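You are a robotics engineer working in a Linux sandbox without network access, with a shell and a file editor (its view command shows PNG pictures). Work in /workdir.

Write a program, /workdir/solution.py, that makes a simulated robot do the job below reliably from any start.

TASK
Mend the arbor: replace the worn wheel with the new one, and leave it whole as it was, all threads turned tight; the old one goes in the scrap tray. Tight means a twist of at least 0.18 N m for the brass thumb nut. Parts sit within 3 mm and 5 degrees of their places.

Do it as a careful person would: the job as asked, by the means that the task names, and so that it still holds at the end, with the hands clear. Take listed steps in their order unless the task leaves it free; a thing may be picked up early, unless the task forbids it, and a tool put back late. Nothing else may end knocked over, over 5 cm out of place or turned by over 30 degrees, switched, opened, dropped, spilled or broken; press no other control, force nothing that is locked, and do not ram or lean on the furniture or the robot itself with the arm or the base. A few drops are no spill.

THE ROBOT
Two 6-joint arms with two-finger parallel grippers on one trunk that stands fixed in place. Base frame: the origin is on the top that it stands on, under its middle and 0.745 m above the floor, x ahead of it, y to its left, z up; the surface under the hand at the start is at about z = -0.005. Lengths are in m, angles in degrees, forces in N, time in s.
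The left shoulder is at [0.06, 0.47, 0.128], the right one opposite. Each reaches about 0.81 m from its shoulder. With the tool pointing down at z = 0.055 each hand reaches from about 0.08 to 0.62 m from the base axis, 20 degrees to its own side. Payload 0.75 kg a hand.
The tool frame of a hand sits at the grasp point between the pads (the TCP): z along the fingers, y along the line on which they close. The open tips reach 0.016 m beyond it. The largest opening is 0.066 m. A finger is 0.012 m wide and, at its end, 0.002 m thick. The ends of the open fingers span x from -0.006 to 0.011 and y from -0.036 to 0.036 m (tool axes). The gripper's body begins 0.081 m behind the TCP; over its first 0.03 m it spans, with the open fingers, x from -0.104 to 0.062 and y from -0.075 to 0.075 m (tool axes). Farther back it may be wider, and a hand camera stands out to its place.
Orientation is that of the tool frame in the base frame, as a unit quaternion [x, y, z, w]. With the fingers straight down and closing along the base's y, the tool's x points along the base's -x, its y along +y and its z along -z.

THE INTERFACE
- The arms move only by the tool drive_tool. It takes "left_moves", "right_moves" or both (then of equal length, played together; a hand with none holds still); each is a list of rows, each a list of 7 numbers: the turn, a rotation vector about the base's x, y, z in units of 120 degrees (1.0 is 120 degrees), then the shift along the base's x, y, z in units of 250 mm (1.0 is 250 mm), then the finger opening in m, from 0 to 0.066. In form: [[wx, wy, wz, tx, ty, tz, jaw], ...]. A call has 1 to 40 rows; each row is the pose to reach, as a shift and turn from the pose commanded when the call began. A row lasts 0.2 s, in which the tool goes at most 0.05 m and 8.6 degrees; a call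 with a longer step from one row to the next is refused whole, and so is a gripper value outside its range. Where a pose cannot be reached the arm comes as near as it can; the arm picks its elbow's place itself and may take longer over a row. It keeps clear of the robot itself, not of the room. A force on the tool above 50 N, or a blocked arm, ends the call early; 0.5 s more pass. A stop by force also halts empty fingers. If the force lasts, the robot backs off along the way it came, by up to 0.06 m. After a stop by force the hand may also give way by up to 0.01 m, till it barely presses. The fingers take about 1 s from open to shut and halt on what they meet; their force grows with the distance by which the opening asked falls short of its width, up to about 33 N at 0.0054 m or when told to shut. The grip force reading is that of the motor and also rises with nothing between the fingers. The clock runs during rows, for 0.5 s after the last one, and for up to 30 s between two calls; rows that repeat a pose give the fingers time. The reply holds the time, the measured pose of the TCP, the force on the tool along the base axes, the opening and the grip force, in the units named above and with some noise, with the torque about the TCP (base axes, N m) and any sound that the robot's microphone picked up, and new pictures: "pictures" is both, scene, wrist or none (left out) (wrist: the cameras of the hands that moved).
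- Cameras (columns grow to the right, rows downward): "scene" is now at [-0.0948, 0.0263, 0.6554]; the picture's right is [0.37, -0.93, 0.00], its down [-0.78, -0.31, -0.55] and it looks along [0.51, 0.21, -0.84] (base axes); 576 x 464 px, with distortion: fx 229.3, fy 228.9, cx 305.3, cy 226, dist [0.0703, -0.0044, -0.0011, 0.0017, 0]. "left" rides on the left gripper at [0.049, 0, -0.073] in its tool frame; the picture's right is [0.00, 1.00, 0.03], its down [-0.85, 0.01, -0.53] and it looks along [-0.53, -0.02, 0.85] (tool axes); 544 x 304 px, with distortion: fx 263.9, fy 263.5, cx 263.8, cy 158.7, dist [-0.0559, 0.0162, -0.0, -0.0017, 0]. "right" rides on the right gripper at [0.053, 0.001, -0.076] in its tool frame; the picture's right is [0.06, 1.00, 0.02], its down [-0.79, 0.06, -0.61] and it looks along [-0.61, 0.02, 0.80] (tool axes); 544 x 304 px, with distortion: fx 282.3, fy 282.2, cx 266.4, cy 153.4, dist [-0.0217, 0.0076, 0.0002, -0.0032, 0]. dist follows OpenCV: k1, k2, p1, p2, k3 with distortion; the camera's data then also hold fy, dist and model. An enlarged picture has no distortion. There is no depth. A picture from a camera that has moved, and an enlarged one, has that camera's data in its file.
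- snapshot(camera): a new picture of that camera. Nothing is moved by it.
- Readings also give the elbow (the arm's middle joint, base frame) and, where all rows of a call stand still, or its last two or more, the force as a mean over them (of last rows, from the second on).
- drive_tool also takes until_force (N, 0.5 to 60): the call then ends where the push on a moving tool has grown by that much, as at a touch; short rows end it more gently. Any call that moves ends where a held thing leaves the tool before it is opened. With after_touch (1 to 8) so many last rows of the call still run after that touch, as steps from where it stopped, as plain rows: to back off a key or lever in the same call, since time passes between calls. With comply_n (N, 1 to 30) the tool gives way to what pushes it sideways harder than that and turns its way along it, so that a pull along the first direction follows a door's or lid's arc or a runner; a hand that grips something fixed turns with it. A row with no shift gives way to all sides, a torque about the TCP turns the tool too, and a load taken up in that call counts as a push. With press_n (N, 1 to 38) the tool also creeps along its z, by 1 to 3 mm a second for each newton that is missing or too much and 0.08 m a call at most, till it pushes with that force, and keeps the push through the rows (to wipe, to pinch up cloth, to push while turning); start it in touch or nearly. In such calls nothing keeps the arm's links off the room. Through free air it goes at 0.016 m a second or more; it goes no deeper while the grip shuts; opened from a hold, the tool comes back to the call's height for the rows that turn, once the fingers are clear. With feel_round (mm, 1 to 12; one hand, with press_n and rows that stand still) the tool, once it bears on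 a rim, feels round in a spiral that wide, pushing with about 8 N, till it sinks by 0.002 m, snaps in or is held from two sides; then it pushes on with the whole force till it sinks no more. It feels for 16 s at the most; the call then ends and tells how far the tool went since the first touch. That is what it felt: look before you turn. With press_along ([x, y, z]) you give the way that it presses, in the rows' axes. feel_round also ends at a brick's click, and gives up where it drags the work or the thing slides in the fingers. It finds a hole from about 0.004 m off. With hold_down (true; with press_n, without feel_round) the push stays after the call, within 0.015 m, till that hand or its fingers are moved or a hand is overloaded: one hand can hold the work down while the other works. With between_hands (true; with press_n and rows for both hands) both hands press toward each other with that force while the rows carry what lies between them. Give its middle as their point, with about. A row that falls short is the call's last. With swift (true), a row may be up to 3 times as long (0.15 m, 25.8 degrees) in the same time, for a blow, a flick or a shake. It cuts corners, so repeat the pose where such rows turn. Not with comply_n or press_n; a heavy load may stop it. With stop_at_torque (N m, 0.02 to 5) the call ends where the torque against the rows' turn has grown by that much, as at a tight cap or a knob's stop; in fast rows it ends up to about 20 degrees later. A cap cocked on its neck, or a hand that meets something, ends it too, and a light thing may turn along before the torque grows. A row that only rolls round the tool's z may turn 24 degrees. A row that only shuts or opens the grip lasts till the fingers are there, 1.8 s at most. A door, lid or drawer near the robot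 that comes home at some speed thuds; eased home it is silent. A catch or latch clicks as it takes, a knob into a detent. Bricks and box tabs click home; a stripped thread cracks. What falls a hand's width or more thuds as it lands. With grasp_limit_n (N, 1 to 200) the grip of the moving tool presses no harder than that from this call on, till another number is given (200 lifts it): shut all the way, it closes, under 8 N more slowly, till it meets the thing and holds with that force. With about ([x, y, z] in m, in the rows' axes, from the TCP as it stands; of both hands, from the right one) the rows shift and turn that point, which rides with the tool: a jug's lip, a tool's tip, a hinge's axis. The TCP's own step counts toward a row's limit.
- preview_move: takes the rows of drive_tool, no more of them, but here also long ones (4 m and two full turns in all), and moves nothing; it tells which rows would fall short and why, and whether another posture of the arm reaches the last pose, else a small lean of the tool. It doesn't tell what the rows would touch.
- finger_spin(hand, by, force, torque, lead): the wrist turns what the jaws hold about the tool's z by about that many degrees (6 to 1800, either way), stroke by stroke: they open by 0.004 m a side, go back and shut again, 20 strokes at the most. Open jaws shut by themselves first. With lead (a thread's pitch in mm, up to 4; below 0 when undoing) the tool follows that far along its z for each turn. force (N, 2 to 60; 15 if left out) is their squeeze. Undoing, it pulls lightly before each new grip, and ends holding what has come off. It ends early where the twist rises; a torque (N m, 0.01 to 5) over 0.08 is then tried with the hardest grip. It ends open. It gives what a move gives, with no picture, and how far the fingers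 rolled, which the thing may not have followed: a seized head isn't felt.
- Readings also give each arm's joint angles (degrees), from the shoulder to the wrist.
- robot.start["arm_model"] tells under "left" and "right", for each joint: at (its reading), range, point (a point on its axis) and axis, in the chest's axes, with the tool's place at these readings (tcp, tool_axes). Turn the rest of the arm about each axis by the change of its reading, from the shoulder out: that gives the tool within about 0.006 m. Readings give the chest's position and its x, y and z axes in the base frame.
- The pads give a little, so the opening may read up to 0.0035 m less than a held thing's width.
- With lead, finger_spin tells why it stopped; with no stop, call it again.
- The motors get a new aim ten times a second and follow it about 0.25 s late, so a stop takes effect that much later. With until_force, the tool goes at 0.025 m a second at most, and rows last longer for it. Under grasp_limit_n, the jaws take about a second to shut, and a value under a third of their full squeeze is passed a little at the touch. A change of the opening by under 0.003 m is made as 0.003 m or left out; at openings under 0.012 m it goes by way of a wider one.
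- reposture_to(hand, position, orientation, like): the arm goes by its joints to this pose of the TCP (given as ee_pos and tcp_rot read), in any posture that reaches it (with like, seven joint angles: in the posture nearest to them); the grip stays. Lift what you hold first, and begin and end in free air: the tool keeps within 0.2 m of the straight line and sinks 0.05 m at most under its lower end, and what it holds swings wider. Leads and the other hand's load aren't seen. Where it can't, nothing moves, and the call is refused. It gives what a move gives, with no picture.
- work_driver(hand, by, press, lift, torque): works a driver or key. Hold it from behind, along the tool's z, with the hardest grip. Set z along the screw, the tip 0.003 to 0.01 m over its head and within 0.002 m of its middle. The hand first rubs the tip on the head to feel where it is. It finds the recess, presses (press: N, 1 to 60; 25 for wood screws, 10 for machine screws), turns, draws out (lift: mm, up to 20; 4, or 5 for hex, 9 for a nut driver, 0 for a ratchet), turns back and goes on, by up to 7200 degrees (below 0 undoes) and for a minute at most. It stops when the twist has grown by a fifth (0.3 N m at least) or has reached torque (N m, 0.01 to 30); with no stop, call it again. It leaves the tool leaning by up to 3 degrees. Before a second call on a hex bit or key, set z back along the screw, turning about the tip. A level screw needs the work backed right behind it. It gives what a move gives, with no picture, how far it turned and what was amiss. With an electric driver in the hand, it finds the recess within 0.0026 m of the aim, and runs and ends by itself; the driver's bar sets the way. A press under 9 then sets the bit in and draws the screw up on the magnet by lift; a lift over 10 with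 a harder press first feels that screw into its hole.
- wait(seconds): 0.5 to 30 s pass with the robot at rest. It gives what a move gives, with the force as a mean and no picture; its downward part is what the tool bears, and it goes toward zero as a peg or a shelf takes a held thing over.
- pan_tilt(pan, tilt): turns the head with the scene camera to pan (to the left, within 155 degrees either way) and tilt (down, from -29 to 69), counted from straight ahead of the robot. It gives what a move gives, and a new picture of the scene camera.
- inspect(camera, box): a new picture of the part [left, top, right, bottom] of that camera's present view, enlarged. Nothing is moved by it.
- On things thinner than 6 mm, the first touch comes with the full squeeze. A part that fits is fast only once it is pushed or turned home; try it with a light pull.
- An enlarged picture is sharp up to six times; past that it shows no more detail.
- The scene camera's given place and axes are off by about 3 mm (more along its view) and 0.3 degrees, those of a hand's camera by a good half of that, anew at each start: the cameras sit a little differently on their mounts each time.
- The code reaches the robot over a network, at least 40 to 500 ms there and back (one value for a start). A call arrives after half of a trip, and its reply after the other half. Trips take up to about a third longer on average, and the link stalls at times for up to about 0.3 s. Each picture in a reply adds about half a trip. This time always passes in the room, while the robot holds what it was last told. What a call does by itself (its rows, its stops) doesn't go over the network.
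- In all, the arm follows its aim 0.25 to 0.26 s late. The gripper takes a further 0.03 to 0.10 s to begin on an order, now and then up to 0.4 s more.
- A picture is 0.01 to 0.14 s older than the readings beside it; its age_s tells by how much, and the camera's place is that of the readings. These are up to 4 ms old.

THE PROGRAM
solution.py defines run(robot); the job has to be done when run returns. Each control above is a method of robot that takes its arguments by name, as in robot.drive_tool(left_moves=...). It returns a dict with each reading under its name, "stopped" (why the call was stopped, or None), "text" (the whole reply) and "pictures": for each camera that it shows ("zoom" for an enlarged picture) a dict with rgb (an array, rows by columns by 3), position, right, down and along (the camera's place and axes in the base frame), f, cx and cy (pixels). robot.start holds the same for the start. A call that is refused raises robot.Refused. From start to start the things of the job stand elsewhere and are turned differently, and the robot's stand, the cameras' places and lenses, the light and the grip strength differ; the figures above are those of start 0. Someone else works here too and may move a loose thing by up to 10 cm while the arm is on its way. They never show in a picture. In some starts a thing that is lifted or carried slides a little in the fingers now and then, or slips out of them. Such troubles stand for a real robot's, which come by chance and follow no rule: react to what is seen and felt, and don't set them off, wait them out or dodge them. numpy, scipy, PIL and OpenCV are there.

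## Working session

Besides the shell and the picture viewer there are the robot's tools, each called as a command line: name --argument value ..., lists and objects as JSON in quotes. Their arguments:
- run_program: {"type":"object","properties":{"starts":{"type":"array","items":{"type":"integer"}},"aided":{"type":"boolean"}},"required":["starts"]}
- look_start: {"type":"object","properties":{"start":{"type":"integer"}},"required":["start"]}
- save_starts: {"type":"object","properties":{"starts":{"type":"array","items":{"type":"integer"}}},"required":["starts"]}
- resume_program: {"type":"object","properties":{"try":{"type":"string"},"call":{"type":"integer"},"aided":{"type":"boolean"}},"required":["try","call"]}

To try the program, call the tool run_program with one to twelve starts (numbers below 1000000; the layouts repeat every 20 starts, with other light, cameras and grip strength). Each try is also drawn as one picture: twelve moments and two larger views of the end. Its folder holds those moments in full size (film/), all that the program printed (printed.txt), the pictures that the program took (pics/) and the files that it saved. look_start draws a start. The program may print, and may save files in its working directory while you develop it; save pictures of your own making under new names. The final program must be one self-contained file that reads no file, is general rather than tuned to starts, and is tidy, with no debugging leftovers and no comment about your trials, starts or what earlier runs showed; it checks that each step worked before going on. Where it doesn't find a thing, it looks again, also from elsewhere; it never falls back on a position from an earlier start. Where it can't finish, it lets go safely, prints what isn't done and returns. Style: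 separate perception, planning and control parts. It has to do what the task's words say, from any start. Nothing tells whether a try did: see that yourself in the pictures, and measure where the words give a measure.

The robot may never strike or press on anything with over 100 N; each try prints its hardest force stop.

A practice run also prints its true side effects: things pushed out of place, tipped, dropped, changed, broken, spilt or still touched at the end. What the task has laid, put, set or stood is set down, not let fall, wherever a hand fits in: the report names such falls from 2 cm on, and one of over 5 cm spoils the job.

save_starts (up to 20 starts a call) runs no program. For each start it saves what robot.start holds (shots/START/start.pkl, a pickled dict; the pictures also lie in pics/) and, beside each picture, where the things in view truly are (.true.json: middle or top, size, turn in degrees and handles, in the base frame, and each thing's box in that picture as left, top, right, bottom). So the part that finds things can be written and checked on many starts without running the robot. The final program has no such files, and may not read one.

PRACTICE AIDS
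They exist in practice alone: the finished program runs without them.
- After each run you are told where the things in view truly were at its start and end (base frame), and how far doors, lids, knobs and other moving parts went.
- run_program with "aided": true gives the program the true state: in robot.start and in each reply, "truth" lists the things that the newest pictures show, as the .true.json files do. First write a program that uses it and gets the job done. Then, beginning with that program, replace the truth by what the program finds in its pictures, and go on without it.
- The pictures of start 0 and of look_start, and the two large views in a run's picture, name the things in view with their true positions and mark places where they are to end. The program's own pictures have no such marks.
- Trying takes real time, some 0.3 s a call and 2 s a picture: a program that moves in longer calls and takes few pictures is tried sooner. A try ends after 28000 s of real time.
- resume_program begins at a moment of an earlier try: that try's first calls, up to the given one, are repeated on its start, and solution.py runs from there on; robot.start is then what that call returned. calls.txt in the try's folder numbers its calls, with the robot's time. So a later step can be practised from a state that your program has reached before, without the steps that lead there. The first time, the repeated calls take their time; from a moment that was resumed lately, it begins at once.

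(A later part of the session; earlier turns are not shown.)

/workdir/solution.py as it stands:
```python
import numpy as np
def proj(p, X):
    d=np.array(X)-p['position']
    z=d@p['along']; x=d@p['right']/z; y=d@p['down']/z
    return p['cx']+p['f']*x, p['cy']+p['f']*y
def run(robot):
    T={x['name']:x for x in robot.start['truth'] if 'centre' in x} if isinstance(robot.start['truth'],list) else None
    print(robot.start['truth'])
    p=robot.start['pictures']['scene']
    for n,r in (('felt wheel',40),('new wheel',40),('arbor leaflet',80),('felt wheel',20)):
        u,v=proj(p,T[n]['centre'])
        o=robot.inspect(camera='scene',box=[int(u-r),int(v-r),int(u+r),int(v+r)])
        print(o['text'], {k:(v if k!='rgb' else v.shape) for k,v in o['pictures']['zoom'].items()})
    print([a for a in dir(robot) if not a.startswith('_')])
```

run_program --starts '[1]' --aided true

```text
start 1: the program ran to its end; ended at 1 s after 4 calls; force stops 0; side effects: none; picture: runs/003_start1/film.png
truly, at the start (base frame, m): new wheel middle [0.115, 0.278, 0.007], turned 16.0 degrees; felt wheel middle [0.244, 0.149, 0.08], turned -86.0 degrees; clamping flange middle [0.244, 0.149, 0.093], turned -86.0 degrees; brass thumb nut middle [0.244, 0.149, 0.109], turned -90.0 degrees; worn wheel middle [0.244, 0.149, 0.063], turned -86.0 degrees; scrap tray top [0.305, 0.254, 0.002], turned 86.0 degrees; gear shifter middle [0.32, -0.414, 0.006], turned -89.0 degrees; brass bell middle [0.427, -0.399, 0.019], turned -143.0 degrees; blue bar end middle [0.235, -0.329, 0.011], turned -110.0 degrees; lock ring middle [0.328, -0.315, 0.004], turned -45.0 degrees; scrap tray middle [0.305, 0.254, 0.011], turned -94.0 degrees; arbor leaflet middle [0.545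, 0.285, 0.128], turned -84.0 degrees; brake lever middle [0.409, -0.199, 0.053], turned -52.0 degrees; lock ring middle [0.333, -0.188, 0.004], turned -97.0 degrees; handlebar leaflet middle [0.594, -0.245, 0.128], turned -86.0 degrees
truly, at the end (base frame, m): new wheel middle [0.115, 0.278, 0.007], turned 16.0 degrees; felt wheel middle [0.244, 0.149, 0.08], turned -86.0 degrees; clamping flange middle [0.244, 0.149, 0.093], turned -86.0 degrees; brass thumb nut middle [0.244, 0.149, 0.109], turned -90.0 degrees; worn wheel middle [0.244, 0.149, 0.063], turned -86.0 degrees; scrap tray top [0.305, 0.254, 0.002], turned 86.0 degrees; gear shifter middle [0.32, -0.414, 0.006], turned -89.0 degrees; brass bell middle [0.427, -0.399, 0.019], turned -143.0 degrees; blue bar end middle [0.235, -0.329, 0.011], turned -110.0 degrees; lock ring middle [0.328, -0.315, 0.004], turned -45.0 degrees; scrap tray middle [0.305, 0.254, 0.011], turned -94.0 degrees; arbor leaflet middle [0.545, 0.285, 0.128], turned -84.0 degrees; arbor shaft middle [0.244, 0.149, 0.06], turned -86.0 degrees; brake lever middle [0.409, -0.199, 0.053], turned -52.0 degrees; lock ring middle [0.333, -0.188, 0.004], turned -97.0 degrees; handlebar leaflet middle [0.594, -0.245, 0.128], turned -86.0 degrees
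 'size': [0.091, 0.033, 0.015], 'yaw': -89.0, 'tilt': 0, 'foot_top_z': [-0.001, 0.013]}, {'name': 'brass bell', 'centre': [0.427, -0.399, 0.019], 'size': [0.038, 0.058, 0.041], 'yaw': -143.0, 'tilt': 0, 'foot_top_z': [-0.001, 0.04]}, {'name': 'blue bar end', 'centre': [0.235, -0.329, 0.011], 'size': [0.143, 0.034, 0.025], 'yaw': -110.0, 'tilt': 1, 'foot_top_z': [-0.002, 0.024]}, {'name': 'lock ring', 'centre': [0.328, -0.315, 0.004], 'size': [0.033, 0.033, 0.011], 'yaw': -45.0, 'tilt': 0, 'foot_top_z': [-0.001, 0.009]}, {'name': 'scrap tray', 'centre': [0.305, 0.254, 0.011], 'size': [0.111, 0.111, 0.024], 'yaw': -94.0, 'tilt': 0, 'foot_top_z': [-0.001, 0.023]}, {'name': 'arbor leaflet', 'centre': [0.545, 0.285, 0.128], 'size': [0.41, 0.188, 0.259], 'yaw': -84.0, 'tilt': 0, 'foot_top_z': [-0.001, 0.257]}, {'name': 'brake lever', 'centre': [0.409, -0.199, 0.053], 'size': [0.091, 0.033, 0.109], 'yaw': -52.0, 'tilt': 0, 'foot_top_z': [-0.001, 0.108]}, {'name': 'lock ring', 'centre': [0.333, -0.188, 0.004], 'size': [0.033, 0.033, 0.011], 'yaw': -97.0, 'tilt': 0, 'foot_top_z': [-0.001, 0.009]}, {'name': 'handlebar leaflet', 'centre': [0.594, -0.245, 0.128], 'size': [0.41, 0.188, 0.259], 'yaw': -86.0, 'tilt': 0, 'foot_top_z': [-0.001, 0.257]}]
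5.77 times; it has an f, cx and cy of its own {'position': array([-0.0964,  0.0229,  0.6525]), 'right': array([ 0.3381, -0.9411,  0.    ]), 'down': array([-0.8088, -0.2906, -0.5112]), 'along': array([ 0.4811,  0.1729, -0.8595]), 'f': 1433.6, 'cx': 296.5, 'cy': 271.6, 'age_s': 0.05, 'rgb': (461, 576, 3)}
5.79 times; it has an f, cx and cy of its own {'position': array([-0.0964,  0.0228,  0.6525]), 'right': array([ 0.3382, -0.9411,  0.    ]), 'down': array([-0.8088, -0.2906, -0.5112]), 'along': array([ 0.4811,  0.1729, -0.8595]), 'f': 1437.9, 'cx': 635.3, 'cy': 58.9, 'age_s': 0.027, 'rgb': (461, 576, 3)}
2.95 times; it has an f, cx and cy of its own {'position': array([-0.0964,  0.0229,  0.6525]), 'right': array([ 0.3381, -0.9411,  0.    ]), 'down': array([-0.8088, -0.2906, -0.5112]), 'along': array([ 0.4811,  0.1729, -0.8595]), 'f': 732.4, 'cx': 315.3, 'cy': 522.7, 'age_s': 0.027, 'rgb': (461, 576, 3)}
11.53 times; it has an f, cx and cy of its own {'position': array([-0.0964,  0.0229,  0.6525]), 'right': array([ 0.3382, -0.9411,  0.    ]), 'down': array([-0.8088, -0.2906, -0.5112]), 'along': array([ 0.4811,  0.1729, -0.8595]), 'f': 2864.2, 'cx': 305.2, 'cy': 313.3, 'age_s': 0.037, 'rgb': (461, 576, 3)}
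['Refused', 'start']
```

```bash
cd /workdir && ls -R runs/003_start1 && cat runs/003_start1/calls.txt && cat > /workdir/mont.py <<'EOF'
import sys
from PIL import Image, ImageDraw
def mont(files,out,cols=3,scale=1.0):
    ims=[Image.open(f).convert('RGB') for f in files]
    ims=[i.resize((int(i.width*scale),int(i.height*scale)),Image.LANCZOS) for i in ims]
    w=max(i.width for i in ims);h=max(i.height for i in ims)
    rows=(len(ims)+cols-1)//cols
    W=Image.new('RGB',(w*cols,h*rows))
    for k,(i,f) in enumerate(zip(ims,files)):
        W.paste(i,(w*(k%cols),h*(k//cols)))
        ImageDraw.Draw(W).text((w*(k%cols)+3,h*(k//cols)+3),f.split('/')[-1],fill=(0,255,0))
    W.save(out)
if __name__=='__main__':
    mont(sys.argv[4:],sys.argv[1],int(sys.argv[2]),float(sys.argv[3]))
EOF
python3 mont.py pics/a.png 2 1 runs/003_start1/pics/*zoom*.png
```

```text
runs/003_start1:
calls.txt
film
film.png
pics
printed.txt
solution.py

runs/003_start1/film:
00_0s.png
01_0s.png
02_0s.png
03_0s.png
04_0s.png
05_0s.png
06_1s.png
07_1s.png
08_1s.png
09_1s.png
10_1s.png
11_1s.png

runs/003_start1/pics:
000_left.json
000_left.png
000_right.json
000_right.png
000_scene.json
000_scene.png
001_zoom.json
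001_zoom.png
002_zoom.json
002_zoom.png
003_zoom.json
003_zoom.png
004_zoom.json
004_zoom.png
1 0.1 s inspect
2 0.3 s inspect
3 0.5 s inspect
4 0.7 s inspect
```

View /workdir/pics/a.png

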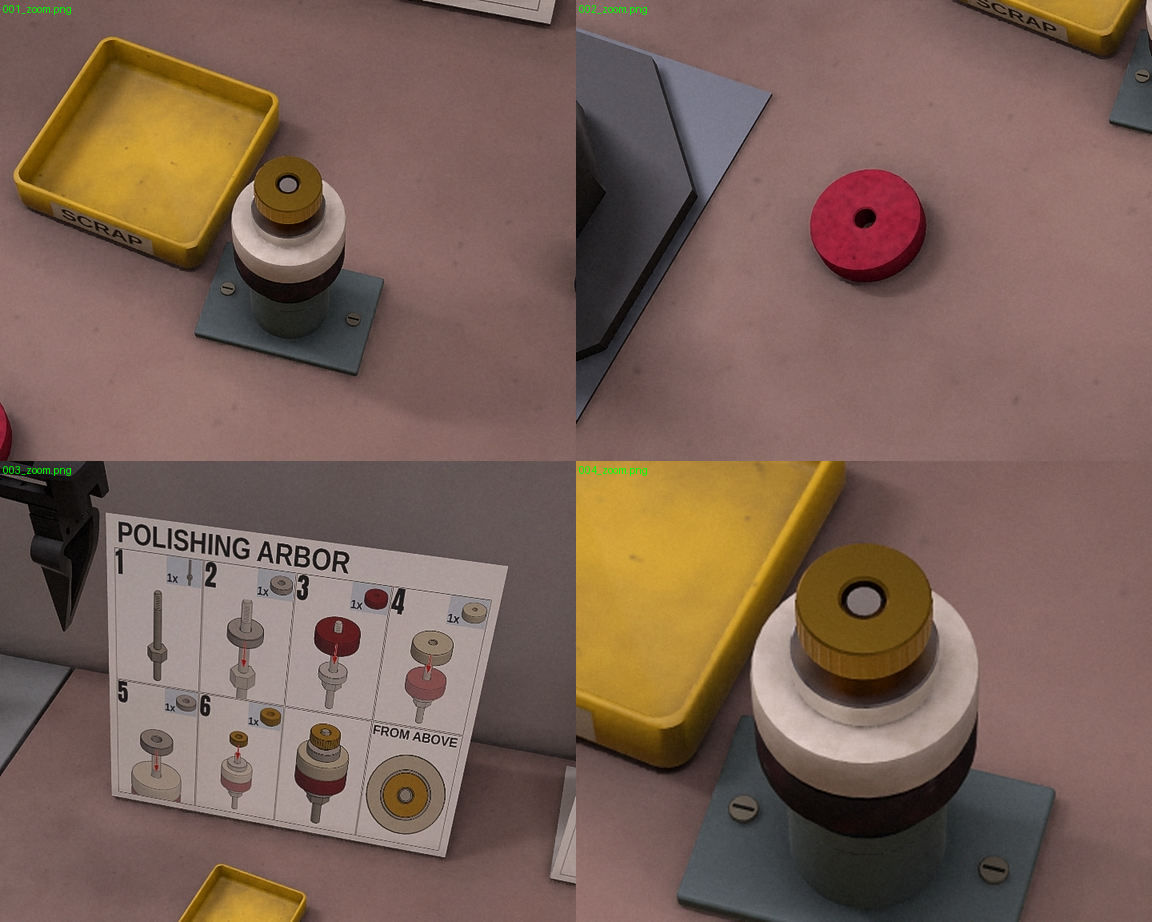

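View /workdir/runs/003_start1/film.png

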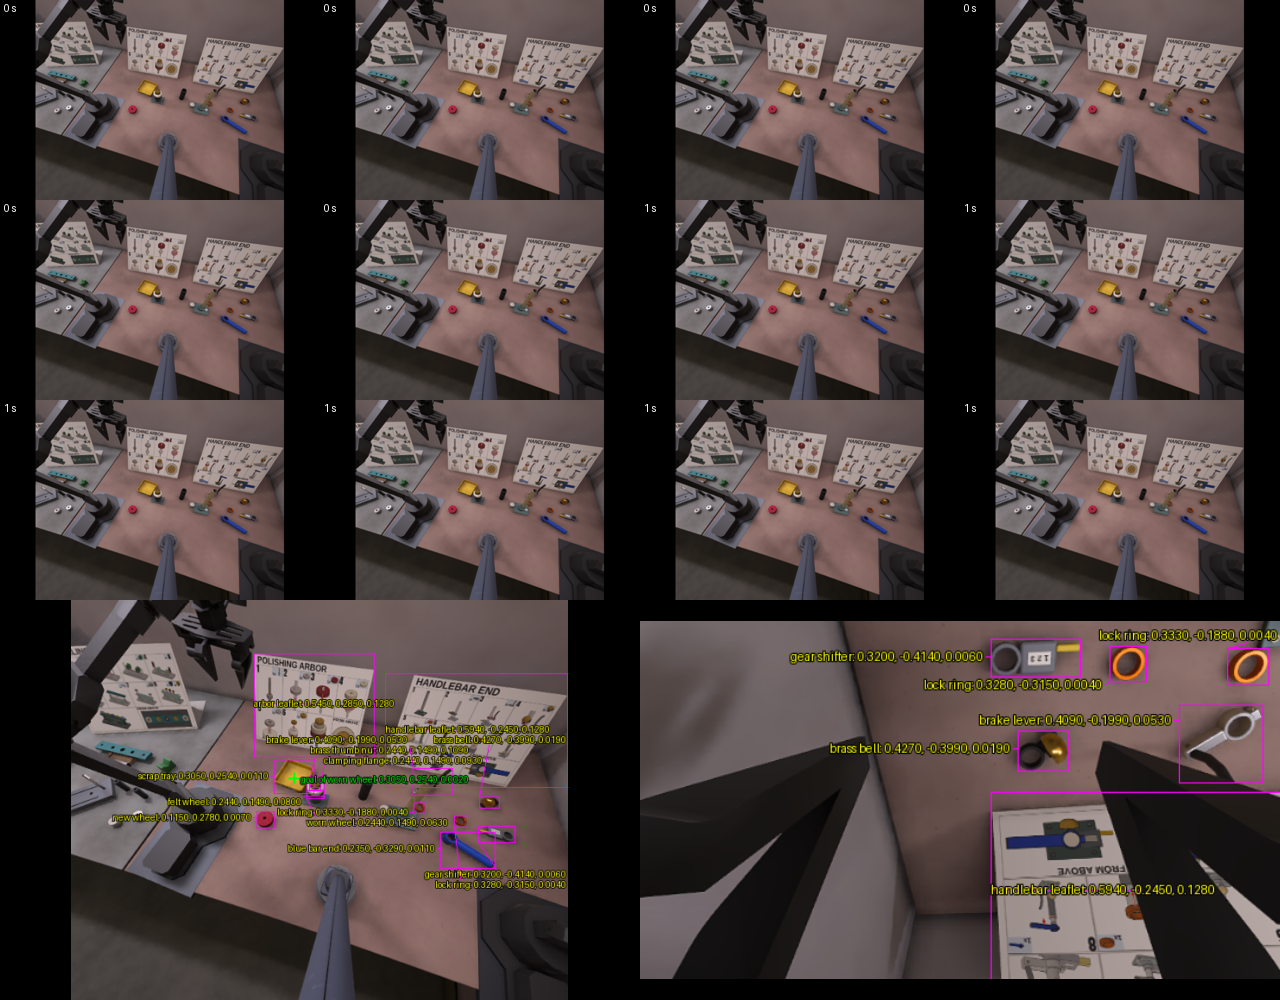

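```bash
mkdir -p /workdir/dev && cd /workdir && cat > dev/base0.py <<'EOF'
import numpy as np, cv2, pickle, os, time
from scipy.spatial.transform import Rotation as Rot
np.set_printoptions(precision=4,suppress=True,linewidth=200)
def proj(p, X):
    d=np.array(X)-p['position']
    z=d@p['along']; x=d@p['right']/z; y=d@p['down']/z
    k=p.get('dist',[0,0]); r2=x*x+y*y; s=1+k[0]*r2+k[1]*r2*r2
    return p['cx']+p['f']*x*s, p['cy']+p['f']*y*s
DOWN=Rot.from_quat([0,1,0,0])
def down(yaw): return Rot.from_euler('z',yaw,degrees=True)*DOWN
class A:
    def __init__(s,robot):
        s.r=robot; s.last=robot.start; s.jaw=0.066; s.log=[]
        s.cp=s.p.copy(); s.cR=s.R
    @property
    def p(s): return np.array(s.last['left_ee_pos'])
    @property
    def R(s): return Rot.from_quat(s.last['left_tcp_rot'])
    def note(s,o,tag):
        s.log.append((tag,{k:(v if k!='pictures' else {c:{a:b for a,b in q.items() if a!='rgb'} for c,q in v.items()}) for k,v in o.items()},s.cp.copy(),s.cR.as_quat()))
        if 'left_ee_pos' in o:
            s.last=o
            print(len(s.log),tag,'t',o['clock'],'p',s.p,'p-cmd',np.round((s.p-s.cp)*1000,1),'R-cmd',np.round((s.R*s.cR.inv()).as_rotvec(degrees=True),2),'F',o['left_contact_force'],'M',o['left_torque'],'w',o['left_width'],o['left_grasp_force'],o['left_joint angles'],o['stopped'])
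        return o
    def rel(s,d=(0,0,0),w=(0,0,0),jaw=None,step=0.03,hold=1,n=None,tag='',**kw):
        d=np.array(d,float); w=np.array(w,float)
        if jaw is not None: s.jaw=jaw
        n=n or int(max(1,np.ceil(np.linalg.norm(d)/step),np.ceil(np.linalg.norm(w)/8)))
        rows=[list(w*k/n/120)+list(d*k/n/0.25)+[s.jaw] for k in list(range(1,n+1))+[n]*hold]
        s.cp=s.cp+d; s.cR=Rot.from_rotvec(w,degrees=True)*s.cR
        return s.note(s.r.drive_tool(left_moves=[[float(x) for x in r] for r in rows],**kw),tag)
    def go(s,p,R=None,**kw):
        w=(0,0,0) if R is None else (R*s.R.inv()).as_rotvec(degrees=True)
        return s.rel(np.array(p)-s.p,w,**kw)
    def zoom(s,pic,X,r,cam='scene'):
        u,v=proj(pic,X)
        return s.note(s.r.inspect(camera=cam,box=[int(u-r),int(v-r),int(u+r),int(v+r)]),'zoom')
    def save(s): pickle.dump(s.log,open('log.pkl','wb'))
def truth(o): return {x['name']:x for x in o.get('truth',[]) if 'centre' in x}
EOF
cat > dev/e1.py <<'EOF'
def run(robot):
    a=A(robot); T=truth(robot.start); sc=robot.start['pictures']['scene']
    c=np.array(T['brass thumb nut']['centre'])
    o=a.go(c+[0,0,0.15],down(0),pictures='both'); print(o['text'])
    a.go(c+[0,0,0.15],down(0),pictures='wrist')
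    for yaw in (0,-60,-120,60):
        a.go(c+[0,0,0.07],down(yaw))
        a.go(c+[0,0,0.07],down(yaw),pictures='wrist')
        a.zoom(sc,c+[0,0,0.04],48)
    a.go(c+[0,0,0.07],down(0))
    a.go(c+[0,0,0.05],down(0),pictures='wrist')
    for ax in range(3):
        for sg in (1,1,1,1,1,1,-1,-1,-1,-1,-1,-1):
            d=np.zeros(3); d[ax]=sg*0.001
            a.rel(d,tag='step%d'%ax)
    o=a.note(robot.inspect(camera='left',box=[136,0,408,152]),'z'); print(o['text'])
    a.save()
EOF
cat dev/base0.py dev/e1.py > solution.py
```

```text
(no output)
```

run_program --starts '[1]' --aided true

```text
start 1: the program ran to its end; ended at 62 s after 53 calls; force stops 0; side effects: none; picture: runs/004_start1/film.png
truly, at the start (base frame, m): new wheel middle [0.115, 0.278, 0.007], turned 16.0 degrees; felt wheel middle [0.244, 0.149, 0.08], turned -86.0 degrees; clamping flange middle [0.244, 0.149, 0.093], turned -86.0 degrees; brass thumb nut middle [0.244, 0.149, 0.109], turned -90.0 degrees; worn wheel middle [0.244, 0.149, 0.063], turned -86.0 degrees; scrap tray top [0.305, 0.254, 0.002], turned 86.0 degrees; gear shifter middle [0.32, -0.414, 0.006], turned -89.0 degrees; brass bell middle [0.427, -0.399, 0.019], turned -143.0 degrees; blue bar end middle [0.235, -0.329, 0.011], turned -110.0 degrees; lock ring middle [0.328, -0.315, 0.004], turned -45.0 degrees; scrap tray middle [0.305, 0.254, 0.011], turned -94.0 degrees; arbor leaflet middle [0.545, 0.285, 0.128], turned -84.0 degrees; brake lever middle [0.409, -0.199, 0.053], turned -52.0 degrees; lock ring middle [0.333, -0.188, 0.004], turned -97.0 degrees; handlebar leaflet middle [0.594, -0.245, 0.128], turned -86.0 degrees
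truly, at the end (base frame, m): new wheel middle [0.115, 0.278, 0.007], turned 16.0 degrees; felt wheel middle [0.244, 0.149, 0.08], turned -86.0 degrees; clamping flange middle [0.244, 0.149, 0.093], turned -86.0 degrees; brass thumb nut middle [0.244, 0.149, 0.109], turned -90.0 degrees; worn wheel middle [0.244, 0.149, 0.063], turned -86.0 degrees; scrap tray top [0.305, 0.254, 0.002], turned 86.0 degrees; arbor shaft middle [0.244, 0.149, 0.06], turned -86.0 degrees; scrap tray middle [0.305, 0.254, 0.011], turned -94.0 degrees; rubber grip middle [0.313, -0.002, 0.048], turned -74.0 degrees; end plug middle [0.278, -0.079, 0.011], turned 86.0 degrees; gear shifter middle [0.32, -0.414, 0.006], turned -89.0 degrees; arbor leaflet middle [0.545, 0.285, 0.128], turned -84.0 degrees; brass bell middle [0.427, -0.399, 0.019], turned -143.0 degrees; blue bar end middle [0.235, -0.329, 0.011], turned -110.0 degrees; lock ring middle [0.328, -0.315, 0.004], turned -45.0 degrees; lock ring middle [0.333, -0.188, 0.004], turned -97.0 degrees
0.2433 0.1538 0.1609] p-cmd [-1.9  4.2 -4. ] R-cmd [ 0.72  0.07 -0.08] F [-1.0, 4.4, -1.9] M [-0.06, 0.02, -0.06] w 0.0659 0.1 [59.6, 2.4, 0.0, 100.0, 0.6, 77.4, 59.2] None
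41 step2 t 50.1 p [0.2435 0.1536 0.1616] p-cmd [-1.7  4.  -4.3] R-cmd [ 0.72  0.07 -0.08] F [-1.5, 4.9, -1.7] M [-0.09, -0.01, -0.04] w 0.0659 0.0 [59.6, 2.4, 0.0, 99.9, 0.6, 77.6, 59.2] None
42 step2 t 51.1 p [0.2432 0.1538 0.1625] p-cmd [-2.   4.2 -4.4] R-cmd [ 0.72  0.19 -0.08] F [-1.8, 4.2, -1.9] M [-0.09, -0.02, -0.03] w 0.0659 0.1 [59.6, 2.4, 0.0, 99.7, 0.6, 77.9, 59.2] None
43 step2 t 52.1 p [0.2433 0.1538 0.1625] p-cmd [-1.9  4.2 -5.4] R-cmd [ 0.72  0.19 -0.08] F [-0.9, 2.9, -1.1] M [-0.07, 0.01, -0.01] w 0.0659 0.0 [59.6, 2.4, 0.0, 99.7, 0.6, 77.9, 59.2] None
44 step2 t 53.2 p [0.2433 0.154  0.1633] p-cmd [-1.9  4.4 -5.6] R-cmd [ 0.72  0.19 -0.08] F [-2.5, 4.0, -1.2] M [-0.1, 0.02, 0.0] w 0.0659 0.1 [59.6, 2.4, 0.0, 99.6, 0.6, 78.1, 59.2] None
45 step2 t 54.2 p [0.2435 0.1536 0.1646] p-cmd [-1.7  4.  -5.3] R-cmd [ 0.72  0.19 -0.08] F [-1.3, 3.8, -1.6] M [-0.06, -0.03, -0.04] w 0.0659 0.1 [59.6, 2.4, 0.0, 99.3, 0.6, 78.4, 59.2] None
46 step2 t 55.2 p [0.2426 0.1539 0.1648] p-cmd [-2.6  4.3 -6.1] R-cmd [ 0.94  0.3  -0.08] F [-1.6, 3.2, -2.7] M [-0.05, 0.0, -0.03] w 0.0659 0.2 [59.7, 2.4, 0.0, 99.3, 0.6, 78.6, 59.3] None
47 step2 t 56.2 p [0.2426 0.1539 0.1648] p-cmd [-2.6  4.3 -5.1] R-cmd [ 0.94  0.3  -0.08] F [-1.6, 3.4, -1.9] M [0.06, 0.03, -0.06] w 0.0659 0.1 [59.7, 2.4, 0.0, 99.3, 0.6, 78.6, 59.3] None
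48 step2 t 57.3 p [0.2428 0.1535 0.1648] p-cmd [-2.4  3.9 -4.1] R-cmd [ 0.83  0.19 -0.08] F [-1.0, 1.9, -1.0] M [0.03, 0.06, -0.08] w 0.0659 0.0 [59.7, 2.4, 0.0, 99.3, 0.6, 78.4, 59.3] None
49 step2 t 58.3 p [0.2431 0.1528 0.1647] p-cmd [-2.1  3.2 -3.2] R-cmd [ 0.72  0.07 -0.08] F [-1.3, 0.9, -0.7] M [0.03, 0.05, -0.03] w 0.0659 0.1 [59.7, 2.4, 0.0, 99.3, 0.6, 78.2, 59.3] None
50 step2 t 59.3 p [0.2432 0.1523 0.1647] p-cmd [-2.   2.7 -2.2] R-cmd [ 0.6   0.07 -0.08] F [0.3, 0.7, 0.5] M [0.04, 0.06, -0.04] w 0.0659 0.0 [59.7, 2.4, 0.0, 99.3, 0.6, 78.1, 59.3] None
51 step2 t 60.4 p [0.2436 0.1516 0.1649] p-cmd [-1.6  2.  -1. ] R-cmd [ 0.37 -0.04 -0.07] F [1.9, -1.0, 1.5] M [0.05, 0.07, -0.02] w 0.0659 0.0 [59.7, 2.4, 0.0, 99.3, 0.6, 77.9, 59.3] None
52 step2 t 61.4 p [0.2436 0.1516 0.1649] p-cmd [-1.6  2.   0. ] R-cmd [ 0.37 -0.04 -0.07] F [0.6, -1.6, 1.5] M [0.02, 0.03, -0.04] w 0.0659 0.1 [59.7, 2.4, 0.0, 99.3, 0.6, 77.9, 59.3] None
1.95 times; it has an f, cx and cy of its own
```

```bash
cd /workdir && cut -c1-190 runs/004_start1/printed.txt | head -64; ls runs/004_start1 runs/004_start1/pics | grep -v json | tr '\n' ' '; python3 mont.py pics/a.png 3 1 runs/004_start1/pics/00[1-9]_left.png runs/004_start1/pics/01*_left.png runs/004_start1/pics/05*zoom.png; python3 mont.py pics/b.png 4 0.8 runs/004_start1/pics/0[01]*zoom.png
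```

```text
1  t 2.6 p [0.2436 0.153  0.2564] p-cmd [-0.4  4.  -2.6] R-cmd [ 1.03  0.   -0.23] F [-2.0, 4.9, -4.3] M [0.06, 0.05, -0.04] w 0.0659 0.0 [60.2, 2.2, 0.0, 81.9, -0.4, 96.8, 59.9] None
clock: 2.6
left_ee_pos: [0.2436, 0.153, 0.2564]
left_tcp_rot: [0.002, 1.0, 0.009, 0.0]
left_contact_force: [-2.0, 4.9, -4.3]
left_torque: [0.06, 0.05, -0.04]
left_width: 0.0659
left_grasp_force: 0.0
left_joint angles: [60.2, 2.2, 0.0, 81.9, -0.4, 96.8, 59.9]
left_elbow: [0.095, 0.4078, 0.4248]
right_ee_pos: [0.3005, -0.4694, 0.3238]
right_tcp_rot: [-0.004, 1.0, -0.001, -0.008]
right_contact_force: [0.2, -1.4, 0.6]
right_torque: [0.05, 0.05, 0.02]
right_width: 0.0659
right_grasp_force: 0.0
right_joint angles: [0.2, -19.1, 0.0, 91.1, -0.1, 108.9, -0.3]
right_elbow: [0.0179, -0.47, 0.4309]
left joints allow a turn about the tool's z of: [230.0, -110.0]
chest position: [-0.0001, 0.0001, 0.128]
chest axes: [[1.0, 0.0, 0.0], [0.0, 1.0, 0.0], [0.0, 0.0, 1.0]]
head pan, tilt: [19.8, 59.3]
2  t 3.8 p [0.2444 0.1491 0.258 ] p-cmd [ 0.   4.1 -3.6] R-cmd [ 1.03 -0.11  0.12] F [-3.0, 5.6, -2.9] M [0.05, -0.03, -0.08] w 0.0659 0.1 [60.2, 2.3, 0.0, 81.5, -0.1, 96.1, 60.4] None
3  t 5.3 p [0.2451 0.1455 0.1852] p-cmd [1.1 0.6 2.6] R-cmd [-0.   -0.57  0.35] F [1.1, -1.1, 1.5] M [0.08, -0.02, 0.05] w 0.0659 0.0 [60.2, 2.5, 0.0, 95.2, 0.1, 81.2, 60.4] None
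4  t 6.3 p [0.243  0.1494 0.1784] p-cmd [0.1 1.  2. ] R-cmd [ 0.   -0.58  0.45] F [-0.1, -0.7, 1.8] M [-0.04, -0.04, 0.02] w 0.0659 0.0 [60.3, 2.6, 0.0, 96.4, 0.1, 81.1, 60.3] None
6  t 9.0 p [0.2413 0.1495 0.1762] p-cmd [-2.6  1.5 -0.8] R-cmd [-0.35  0.42  0.2 ] F [-1.4, 0.3, 0.3] M [0.01, 0.02, 0.05] w 0.0659 0.1 [60.3, 2.8, 0.0, 96.6, 0.5, 81.2, -0.2] None
7  t 10.0 p [0.243  0.1513 0.1766] p-cmd [-3.6  3.8 -3.2] R-cmd [ 0.43  0.63 -0.22] F [-3.1, 5.0, -2.4] M [-0.06, -0.01, -0.01] w 0.0659 0.1 [60.3, 2.8, 0.0, 96.5, -0.2, 81.5, -0.2] None
9  t 12.7 p [0.2431 0.1482 0.1785] p-cmd [-4.5  3.  -3.7] R-cmd [ 0.72  1.39 -0.08] F [-3.4, 3.3, -2.0] M [-0.01, -0.01, 0.05] w 0.0659 0.0 [59.7, 3.2, 0.0, 95.6, 1.2, 81.9, -60.3] None
10  t 13.8 p [0.2478 0.1469 0.1786] p-cmd [-0.7  0.9 -4.1] R-cmd [0.25 1.51 0.04] F [1.2, -2.3, 0.4] M [0.02, 0.06, -0.03] w 0.0659 0.1 [59.7, 3.2, 0.0, 95.6, 0.2, 80.9, -60.3] None
12  t 19.5 p [0.241  0.1502 0.1788] p-cmd [-3.7  2.1 -4.3] R-cmd [ 1.76 -0.21 -0.74] F [-0.3, 0.2, -1.0] M [0.04, -0.01, -0.1] w 0.0659 0.0 [60.4, 3.8, 0.0, 94.8, 0.2, 83.8, 119.5] None
13  t 20.5 p [0.2449 0.1458 0.1785] p-cmd [-2.8 -1.1 -4.8] R-cmd [ 1.9   0.27 -0.44] F [2.8, -4.4, 1.3] M [0.06, -0.02, -0.1] w 0.0659 0.0 [60.1, 3.5, 0.0, 95.2, 0.4, 81.6, 120.2] None
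15  t 23.2 p [0.2456 0.1495 0.1779] p-cmd [-1.2 -0.6 -5.9] R-cmd [ 1.07 -0.26  0.13] F [2.9, -4.6, 1.5] M [-0.03, 0.05, 0.06] w 0.0659 0.1 [59.3, 3.1, 0.0, 95.8, 1.2, 81.6, 59.7] None
16  t 24.2 p [0.2459 0.1523 0.1607] p-cmd [ 0.7  2.7 -4.2] R-cmd [0.72 0.19 0.38] F [3.4, -5.3, 0.5] M [0.01, 0.08, 0.03] w 0.0659 0.0 [59.3, 3.0, 0.0, 99.3, 0.6, 77.7, 59.3] None
17 step0 t 25.3 p [0.2461 0.1522 0.1606] p-cmd [-0.1  2.6 -4.3] R-cmd [0.72 0.19 0.38] F [2.2, -3.9, 1.2] M [0.07, 0.09, -0.01] w 0.0659 0.1 [59.3, 3.0, 0.0, 99.3, 0.6, 77.6, 59.3] None
18 step0 t 26.4 p [0.2461 0.1521 0.1606] p-cmd [-1.1  2.5 -4.3] R-cmd [0.72 0.19 0.38] F [1.4, -0.9, 0.7] M [-0.01, 0.06, 0.05] w 0.0659 0.1 [59.3, 3.0, 0.0, 99.3, 0.6, 77.6, 59.3] None
19 step0 t 27.4 p [0.2461 0.1521 0.1606] p-cmd [-2.1  2.5 -4.3] R-cmd [0.72 0.19 0.27] F [0.3, -0.7, -0.2] M [0.02, 0.01, 0.06] w 0.0659 0.1 [59.3, 3.0, 0.0, 99.3, 0.6, 77.6, 59.2] None
20 step0 t 28.4 p [0.2461 0.1521 0.1606] p-cmd [-3.1  2.5 -4.3] R-cmd [0.72 0.3  0.04] F [-0.4, -1.9, -0.9] M [-0.02, -0.01, 0.07] w 0.0659 0.1 [59.3, 3.0, 0.0, 99.3, 0.6, 77.6, 59.1] None
21 step0 t 29.5 p [0.2461 0.1521 0.1606] p-cmd [-4.1  2.5 -4.3] R-cmd [ 0.72  0.3  -0.08] F [-1.5, 1.2, -1.3] M [-0.05, 0.02, 0.1] w 0.0659 0.0 [59.3, 3.0, 0.0, 99.3, 0.6, 77.6, 59.0] None
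22 step0 t 30.5 p [0.2472 0.1523 0.1607] p-cmd [-4.   2.7 -4.2] R-cmd [ 0.72  0.3  -0.08] F [-2.3, 1.3, -1.2] M [-0.01, -0.03, 0.07] w 0.0659 0.1 [59.2, 3.0, 0.0, 99.3, 0.6, 77.6, 58.8] None
23 step0 t 31.5 p [0.2472 0.1523 0.1607] p-cmd [-3.   2.7 -4.2] R-cmd [ 0.72  0.3  -0.08] F [-1.4, 1.5, -0.3] M [-0.04, 0.02, 0.04] w 0.0659 0.0 [59.2, 3.0, 0.0, 99.3, 0.6, 77.6, 58.8] None
24 step0 t 32.6 p [0.2472 0.1523 0.1607] p-cmd [-2.   2.7 -4.2] R-cmd [ 0.72  0.3  -0.08] F [0.2, 1.1, -1.4] M [-0.09, 0.04, -0.01] w 0.0659 0.0 [59.2, 3.0, 0.0, 99.3, 0.6, 77.6, 58.8] None
25 step0 t 33.6 p [0.2472 0.1523 0.1607] p-cmd [-1.   2.7 -4.2] R-cmd [ 0.72  0.3  -0.08] F [1.0, -0.4, 0.2] M [-0.01, 0.06, -0.04] w 0.0659 0.1 [59.2, 3.0, 0.0, 99.3, 0.6, 77.6, 58.8] None
26 step0 t 34.6 p [0.2461 0.152  0.1606] p-cmd [-1.1  2.4 -4.3] R-cmd [ 0.72  0.3  -0.08] F [0.5, -2.1, 0.2] M [0.03, 0.03, -0.06] w 0.0659 0.0 [59.4, 3.0, 0.0, 99.3, 0.6, 77.6, 59.0] None
27 step0 t 35.6 p [0.245  0.1513 0.1608] p-cmd [-1.2  1.7 -4.1] R-cmd [ 0.72  0.3  -0.08] F [1.6, -1.1, 0.1] M [0.01, 0.06, 0.0] w 0.0659 0.2 [59.6, 3.0, 0.0, 99.3, 0.6, 77.6, 59.1] None
28 step0 t 36.7 p [0.2441 0.1506 0.1608] p-cmd [-1.1  1.  -4.1] R-cmd [ 0.72  0.3  -0.08] F [3.6, -2.9, 1.4] M [0.02, 0.05, -0.05] w 0.0659 0.1 [59.7, 3.0, 0.0, 99.3, 0.6, 77.6, 59.3] None
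29 step1 t 37.7 p [0.2441 0.1507 0.1606] p-cmd [-1.1  0.1 -4.3] R-cmd [ 0.72  0.3  -0.08] F [2.5, -4.2, 1.6] M [0.02, 0.05, 0.0] w 0.0659 0.0 [59.7, 3.0, 0.0, 99.3, 0.6, 77.6, 59.3] None
30 step1 t 38.7 p [0.2438 0.1514 0.1596] p-cmd [-1.4 -0.2 -5.3] R-cmd [ 0.83  0.3  -0.08] F [3.0, -4.7, 0.9] M [0.07, 0.07, 0.04] w 0.0659 0.0 [59.7, 3.0, 0.0, 99.6, 0.6, 77.5, 59.3] None
31 step1 t 39.8 p [0.2432 0.1523 0.1603] p-cmd [-2.  -0.3 -4.6] R-cmd [ 0.72  0.3  -0.08] F [2.7, -4.4, 0.1] M [-0.08, -0.01, 0.04] w 0.0659 0.2 [59.7, 2.8, 0.0, 99.7, 0.6, 77.5, 59.3] None
32 step1 t 40.8 p [0.2428 0.153  0.1597] p-cmd [-2.4 -0.6 -5.2] R-cmd [ 0.72  0.3  -0.08] F [2.6, -5.1, 2.1] M [0.05, 0.04, 0.07] w 0.0659 0.1 [59.7, 2.7, 0.0, 99.9, 0.6, 77.4, 59.3] None
33 step1 t 41.8 p [0.2424 0.1535 0.1589] p-cmd [-2.8 -1.1 -6. ] R-cmd [ 0.72  0.3  -0.08] F [2.9, -4.6, 1.3] M [0.04, 0.04, 0.04] w 0.0659 0.1 [59.7, 2.6, 0.0, 100.2, 0.6, 77.3, 59.3] None
34 step1 t 42.9 p [0.2427 0.1551 0.1594] p-cmd [-2.5 -0.5 -5.5] R-cmd [ 0.72  0.3  -0.08] F [1.5, -5.2, 0.2] M [-0.01, 0.03, 0.02] w 0.0659 0.0 [59.6, 2.3, 0.0, 100.5, 0.6, 77.3, 59.2] None
35 step1 t 43.9 p [0.2427 0.1551 0.1594] p-cmd [-2.5  0.5 -5.5] R-cmd [ 0.72  0.3  -0.08] F [0.2, -1.7, 0.2] M [-0.04, 0.02, 0.05] w 0.0659 0.1 [59.6, 2.3, 0.0, 100.5, 0.6, 77.3, 59.2] None
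36 step1 t 44.9 p [0.2427 0.1551 0.1594] p-cmd [-2.5  1.5 -5.5] R-cmd [ 0.72  0.3  -0.08] F [0.9, -3.0, -0.1] M [-0.07, 0.03, 0.06] w 0.0659 0.0 [59.6, 2.3, 0.0, 100.5, 0.6, 77.3, 59.2] None
37 step1 t 46.0 p [0.2427 0.1552 0.1594] p-cmd [-2.5  2.6 -5.5] R-cmd [ 0.72  0.3  -0.08] F [-0.4, 1.3, -1.6] M [-0.11, -0.01, 0.04] w 0.0659 0.0 [59.6, 2.3, 0.0, 100.5, 0.6, 77.3, 59.2] Non
38 step1 t 47.0 p [0.2427 0.155  0.1599] p-cmd [-2.5  3.4 -5. ] R-cmd [ 0.72  0.3  -0.08] F [-2.6, 4.8, -2.7] M [-0.06, 0.0, -0.03] w 0.0659 0.0 [59.6, 2.3, 0.0, 100.4, 0.6, 77.4, 59.2] None
39 step1 t 48.0 p [0.2427 0.155  0.1599] p-cmd [-2.5  4.4 -5. ] R-cmd [ 0.72  0.3  -0.08] F [-2.2, 3.8, -2.3] M [-0.02, 0.04, -0.05] w 0.0659 0.1 [59.6, 2.3, 0.0, 100.4, 0.6, 77.4, 59.2] Non
40 step1 t 49.0 p [0.2433 0.1538 0.1609] p-cmd [-1.9  4.2 -4. ] R-cmd [ 0.72  0.07 -0.08] F [-1.0, 4.4, -1.9] M [-0.06, 0.02, -0.06] w 0.0659 0.1 [59.6, 2.4, 0.0, 100.0, 0.6, 77.4, 59.2] Non
41 step2 t 50.1 p [0.2435 0.1536 0.1616] p-cmd [-1.7  4.  -4.3] R-cmd [ 0.72  0.07 -0.08] F [-1.5, 4.9, -1.7] M [-0.09, -0.01, -0.04] w 0.0659 0.0 [59.6, 2.4, 0.0, 99.9, 0.6, 77.6, 59.2] Non
42 step2 t 51.1 p [0.2432 0.1538 0.1625] p-cmd [-2.   4.2 -4.4] R-cmd [ 0.72  0.19 -0.08] F [-1.8, 4.2, -1.9] M [-0.09, -0.02, -0.03] w 0.0659 0.1 [59.6, 2.4, 0.0, 99.7, 0.6, 77.9, 59.2] Non
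43 step2 t 52.1 p [0.2433 0.1538 0.1625] p-cmd [-1.9  4.2 -5.4] R-cmd [ 0.72  0.19 -0.08] F [-0.9, 2.9, -1.1] M [-0.07, 0.01, -0.01] w 0.0659 0.0 [59.6, 2.4, 0.0, 99.7, 0.6, 77.9, 59.2] None
44 step2 t 53.2 p [0.2433 0.154  0.1633] p-cmd [-1.9  4.4 -5.6] R-cmd [ 0.72  0.19 -0.08] F [-2.5, 4.0, -1.2] M [-0.1, 0.02, 0.0] w 0.0659 0.1 [59.6, 2.4, 0.0, 99.6, 0.6, 78.1, 59.2] None
45 step2 t 54.2 p [0.2435 0.1536 0.1646] p-cmd [-1.7  4.  -5.3] R-cmd [ 0.72  0.19 -0.08] F [-1.3, 3.8, -1.6] M [-0.06, -0.03, -0.04] w 0.0659 0.1 [59.6, 2.4, 0.0, 99.3, 0.6, 78.4, 59.2] Non
46 step2 t 55.2 p [0.2426 0.1539 0.1648] p-cmd [-2.6  4.3 -6.1] R-cmd [ 0.94  0.3  -0.08] F [-1.6, 3.2, -2.7] M [-0.05, 0.0, -0.03] w 0.0659 0.2 [59.7, 2.4, 0.0, 99.3, 0.6, 78.6, 59.3] None
47 step2 t 56.2 p [0.2426 0.1539 0.1648] p-cmd [-2.6  4.3 -5.1] R-cmd [ 0.94  0.3  -0.08] F [-1.6, 3.4, -1.9] M [0.06, 0.03, -0.06] w 0.0659 0.1 [59.7, 2.4, 0.0, 99.3, 0.6, 78.6, 59.3] None
runs/004_start1: calls.txt film film.png log.pkl pics printed.txt solution.py  runs/004_start1/pics: 000_left.png 000_right.png 000_scene.png 001_left.png 001_scene.png 002_left.png 004_left.png 005_zoom.png 008_left.png 009_zoom.png 011_left.png 012_zoom.png 015_left.png 016_zoom.png 018_left.png 063_zoom.png Traceback (most recent call last):
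  File "/workdir/mont.py", line 14, in <module>
    mont(sys.argv[4:],sys.argv[1],int(sys.argv[2]),float(sys.argv[3]))
    ~~~~^^^^^^^^^^^^^^^^^^^^^^^^^^^^^^^^^^^^^^^^^^^^^^^^^^^^^^^^^^^^^^
  File "/workdir/mont.py", line 4, in mont
    ims=[Image.open(f).convert('RGB') for f in files]
         ~~~~~~~~~~^^^
    fp = builtins.open(filename, "rb")
FileNotFoundError: [Errno 2] No such file or directory: 'runs/004_start1/pics/05*zoom.png'
```

```bash
cd /workdir && python3 mont.py pics/a.png 3 1 runs/004_start1/pics/00[2-9]_left.png runs/004_start1/pics/01*_left.png ; python3 mont.py pics/b.png 4 0.75 runs/004_start1/pics/0[01]*zoom.png
```

```text
(no output)
```

View /workdir/pics/a.png

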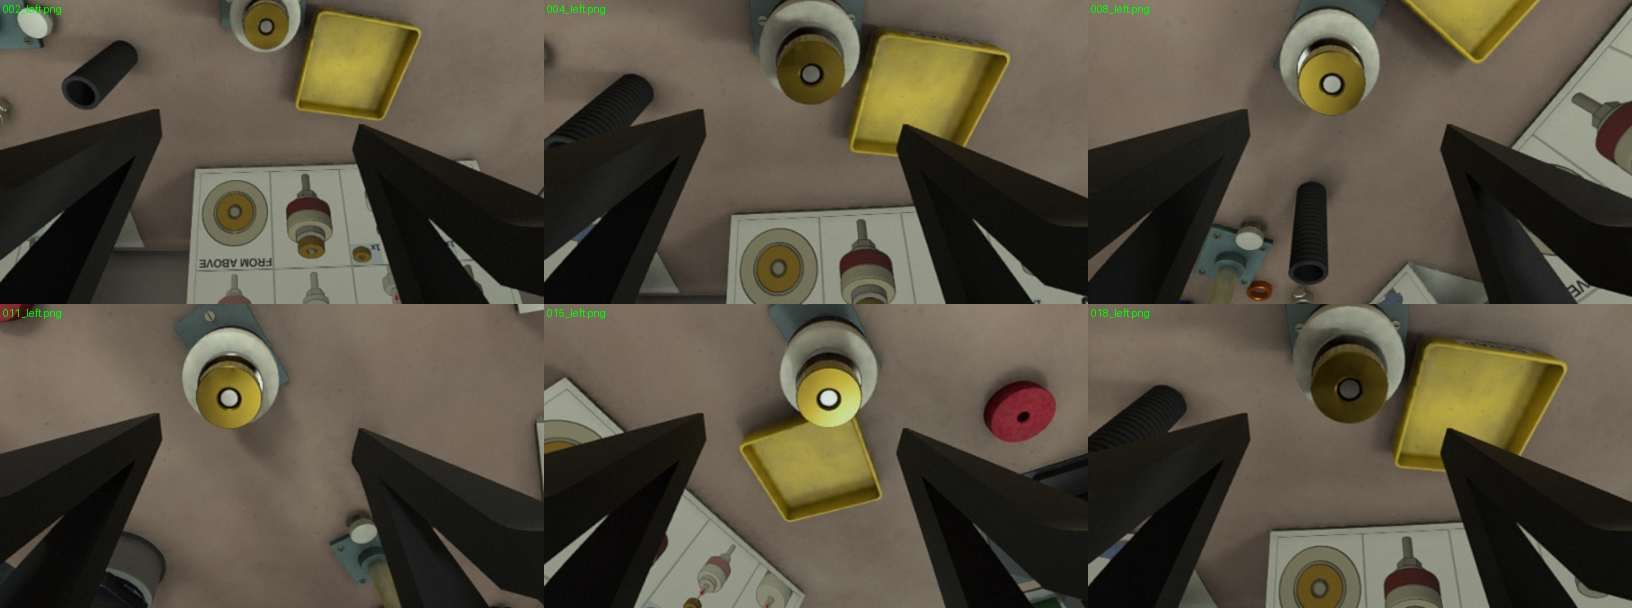

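View /workdir/pics/b.png

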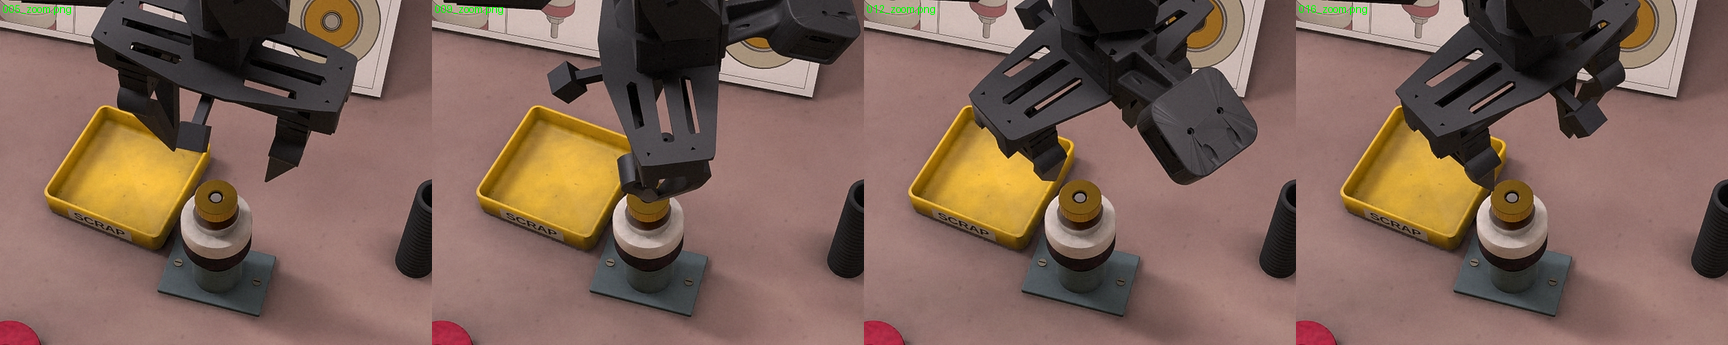

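```bash
cd /workdir && python3 - <<'EOF'
import pickle,numpy as np
from scipy.spatial.transform import Rotation as Rot
np.set_printoptions(precision=3,suppress=True,linewidth=200)
for s in range(20):
    d=pickle.load(open(f'shots/{s}/start.pkl','rb')); p=d['pictures']['left']
    R=Rot.from_quat(d['left_tcp_rot']).as_matrix()
    al=R.T@p['along']
    print(s,R.T@(p['position']-d['left_ee_pos']),al,R.T@p['right'],p['f'],p['cx'],p['cy'],p['rgb'].shape,'top edge deg %.1f'%(np.degrees(np.arctan2(-al[0],al[2])-np.arctan(p['cy']/p['f']))), d['pictures']['scene']['rgb'].shape,p['model'],d['pictures']['scene']['model'])
EOF
cat runs/004_start1/pics/063_zoom.json; echo; cat runs/004_start1/pics/018_left.json; python3 mont.py pics/a.png 1 2 runs/004_start1/pics/063_zoom.png
```

```text
0 [ 0.05   0.002 -0.073] [-0.529 -0.022  0.848] [-0.     1.     0.026] 263.9 263.8 158.7 (304, 544, 3) top edge deg 0.9 (464, 576, 3) radial radial
1 [ 0.051 -0.001 -0.072] [-0.51   0.04   0.859] [0.08  0.997 0.001] 290.8 262.6 142.9 (304, 544, 3) top edge deg 4.5 (464, 576, 3) radial radial
2 [ 0.051 -0.003 -0.071] [-0.566  0.044  0.823] [ 0.014  0.999 -0.043] 276.5 267.6 150.0 (304, 544, 3) top edge deg 6.0 (464, 576, 3) radial radial
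3 [ 0.053 -0.001 -0.076] [-0.598  0.074  0.798] [ 0.007  0.996 -0.087] 292.7 283.6 153.5 (304, 544, 3) top edge deg 9.2 (464, 576, 3) radial radial
4 [ 0.049 -0.004 -0.073] [-0.608 -0.011  0.794] [0.057 0.997 0.057] 285.8 273.5 160.9 (304, 544, 3) top edge deg 8.1 (464, 576, 3) radial radial
5 [ 0.05  -0.004 -0.075] [-0.621 -0.001  0.784] [0.026 0.999 0.022] 300.1 273.8 149.8 (304, 544, 3) top edge deg 11.9 (464, 576, 3) radial radial
6 [ 0.045 -0.006 -0.071] [-0.543  0.005  0.84 ] [0.12  0.99  0.072] 307.8 268.4 150.4 (304, 544, 3) top edge deg 6.8 (464, 576, 3) radial radial
7 [ 0.056  0.002 -0.076] [-0.629  0.075  0.774] [ 0.032  0.997 -0.071] 236.5 271.1 151.5 (304, 544, 3) top edge deg 6.4 (464, 576, 3) radial radial
8 [ 0.046  0.001 -0.073] [-0.569  0.087  0.818] [ 0.122  0.992 -0.021] 301.2 264.7 153.7 (304, 544, 3) top edge deg 7.8 (464, 576, 3) radial radial
9 [ 0.056 -0.001 -0.075] [-0.6    0.002  0.8  ] [0.064 0.997 0.046] 281.2 270.7 152.4 (304, 544, 3) top edge deg 8.4 (464, 576, 3) radial radial
10 [ 0.049 -0.007 -0.075] [-0.622  0.091  0.778] [ 0.011  0.994 -0.107] 258.9 279.2 150.3 (304, 544, 3) top edge deg 8.5 (464, 576, 3) radial radial
11 [ 0.048  0.001 -0.071] [-0.555  0.032  0.831] [0.114 0.993 0.039] 316.0 278.4 142.9 (304, 544, 3) top edge deg 9.4 (464, 576, 3) radial radial
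12 [ 0.052  0.001 -0.074] [-0.579  0.057  0.813] [ 0.093  0.996 -0.003] 282.1 286.2 149.3 (304, 544, 3) top edge deg 7.6 (464, 576, 3) radial radial
13 [ 0.053 -0.007 -0.074] [-0.573  0.088  0.815] [ 0.12   0.993 -0.022] 313.5 272.5 149.7 (304, 544, 3) top edge deg 9.6 (464, 576, 3) radial radial
14 [ 0.046  0.002 -0.074] [-0.573  0.021  0.82 ] [0.038 0.999 0.001] 270.0 278.9 152.9 (304, 544, 3) top edge deg 5.4 (464, 576, 3) radial radial
15 [ 0.055  0.    -0.075] [-0.553  0.087  0.828] [ 0.15   0.989 -0.003] 262.6 276.2 161.1 (304, 544, 3) top edge deg 2.2 (464, 576, 3) radial radial
16 [ 0.054 -0.007 -0.075] [-0.536  0.048  0.843] [ 0.05   0.999 -0.025] 278.5 275.1 145.4 (304, 544, 3) top edge deg 4.9 (464, 576, 3) radial radial
17 [ 0.053 -0.005 -0.072] [-0.597  0.063  0.8  ] [0.13  0.991 0.02 ] 248.6 277.7 157.5 (304, 544, 3) top edge deg 4.4 (464, 576, 3) radial radial
18 [ 0.043  0.003 -0.07 ] [-0.57   0.025  0.821] [0.105 0.994 0.043] 287.1 275.3 152.8 (304, 544, 3) top edge deg 6.7 (464, 576, 3) radial radial
19 [ 0.048  0.003 -0.07 ] [-0.583  0.029  0.812] [0.086 0.996 0.026] 249.3 273.4 152.2 (304, 544, 3) top edge deg 4.3 (464, 576, 3) radial radial
{"position": [0.1935, 0.1518, 0.2372], "right": [-0.0768, 0.997, -0.0132], "down": [0.8591, 0.073, 0.5067], "along": [0.5061, 0.0276, -0.862], "f": 567.2, "cx": 253.2, "cy": 287.5, "age_s": 0.048}
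{"position": [0.1964, 0.1514, 0.233], "right": [-0.0844, 0.9965, -0.0057], "down": [0.861, 0.0757, 0.5029], "along": [0.5015, 0.0375, -0.8643], "f": 290.8, "cx": 262.6, "cy": 142.9, "fy": 291.2, "dist": [-0.0523, 0.0053, 0.0006, 0.0008, 0], "model": "radial", "age_s": 0.028}
```

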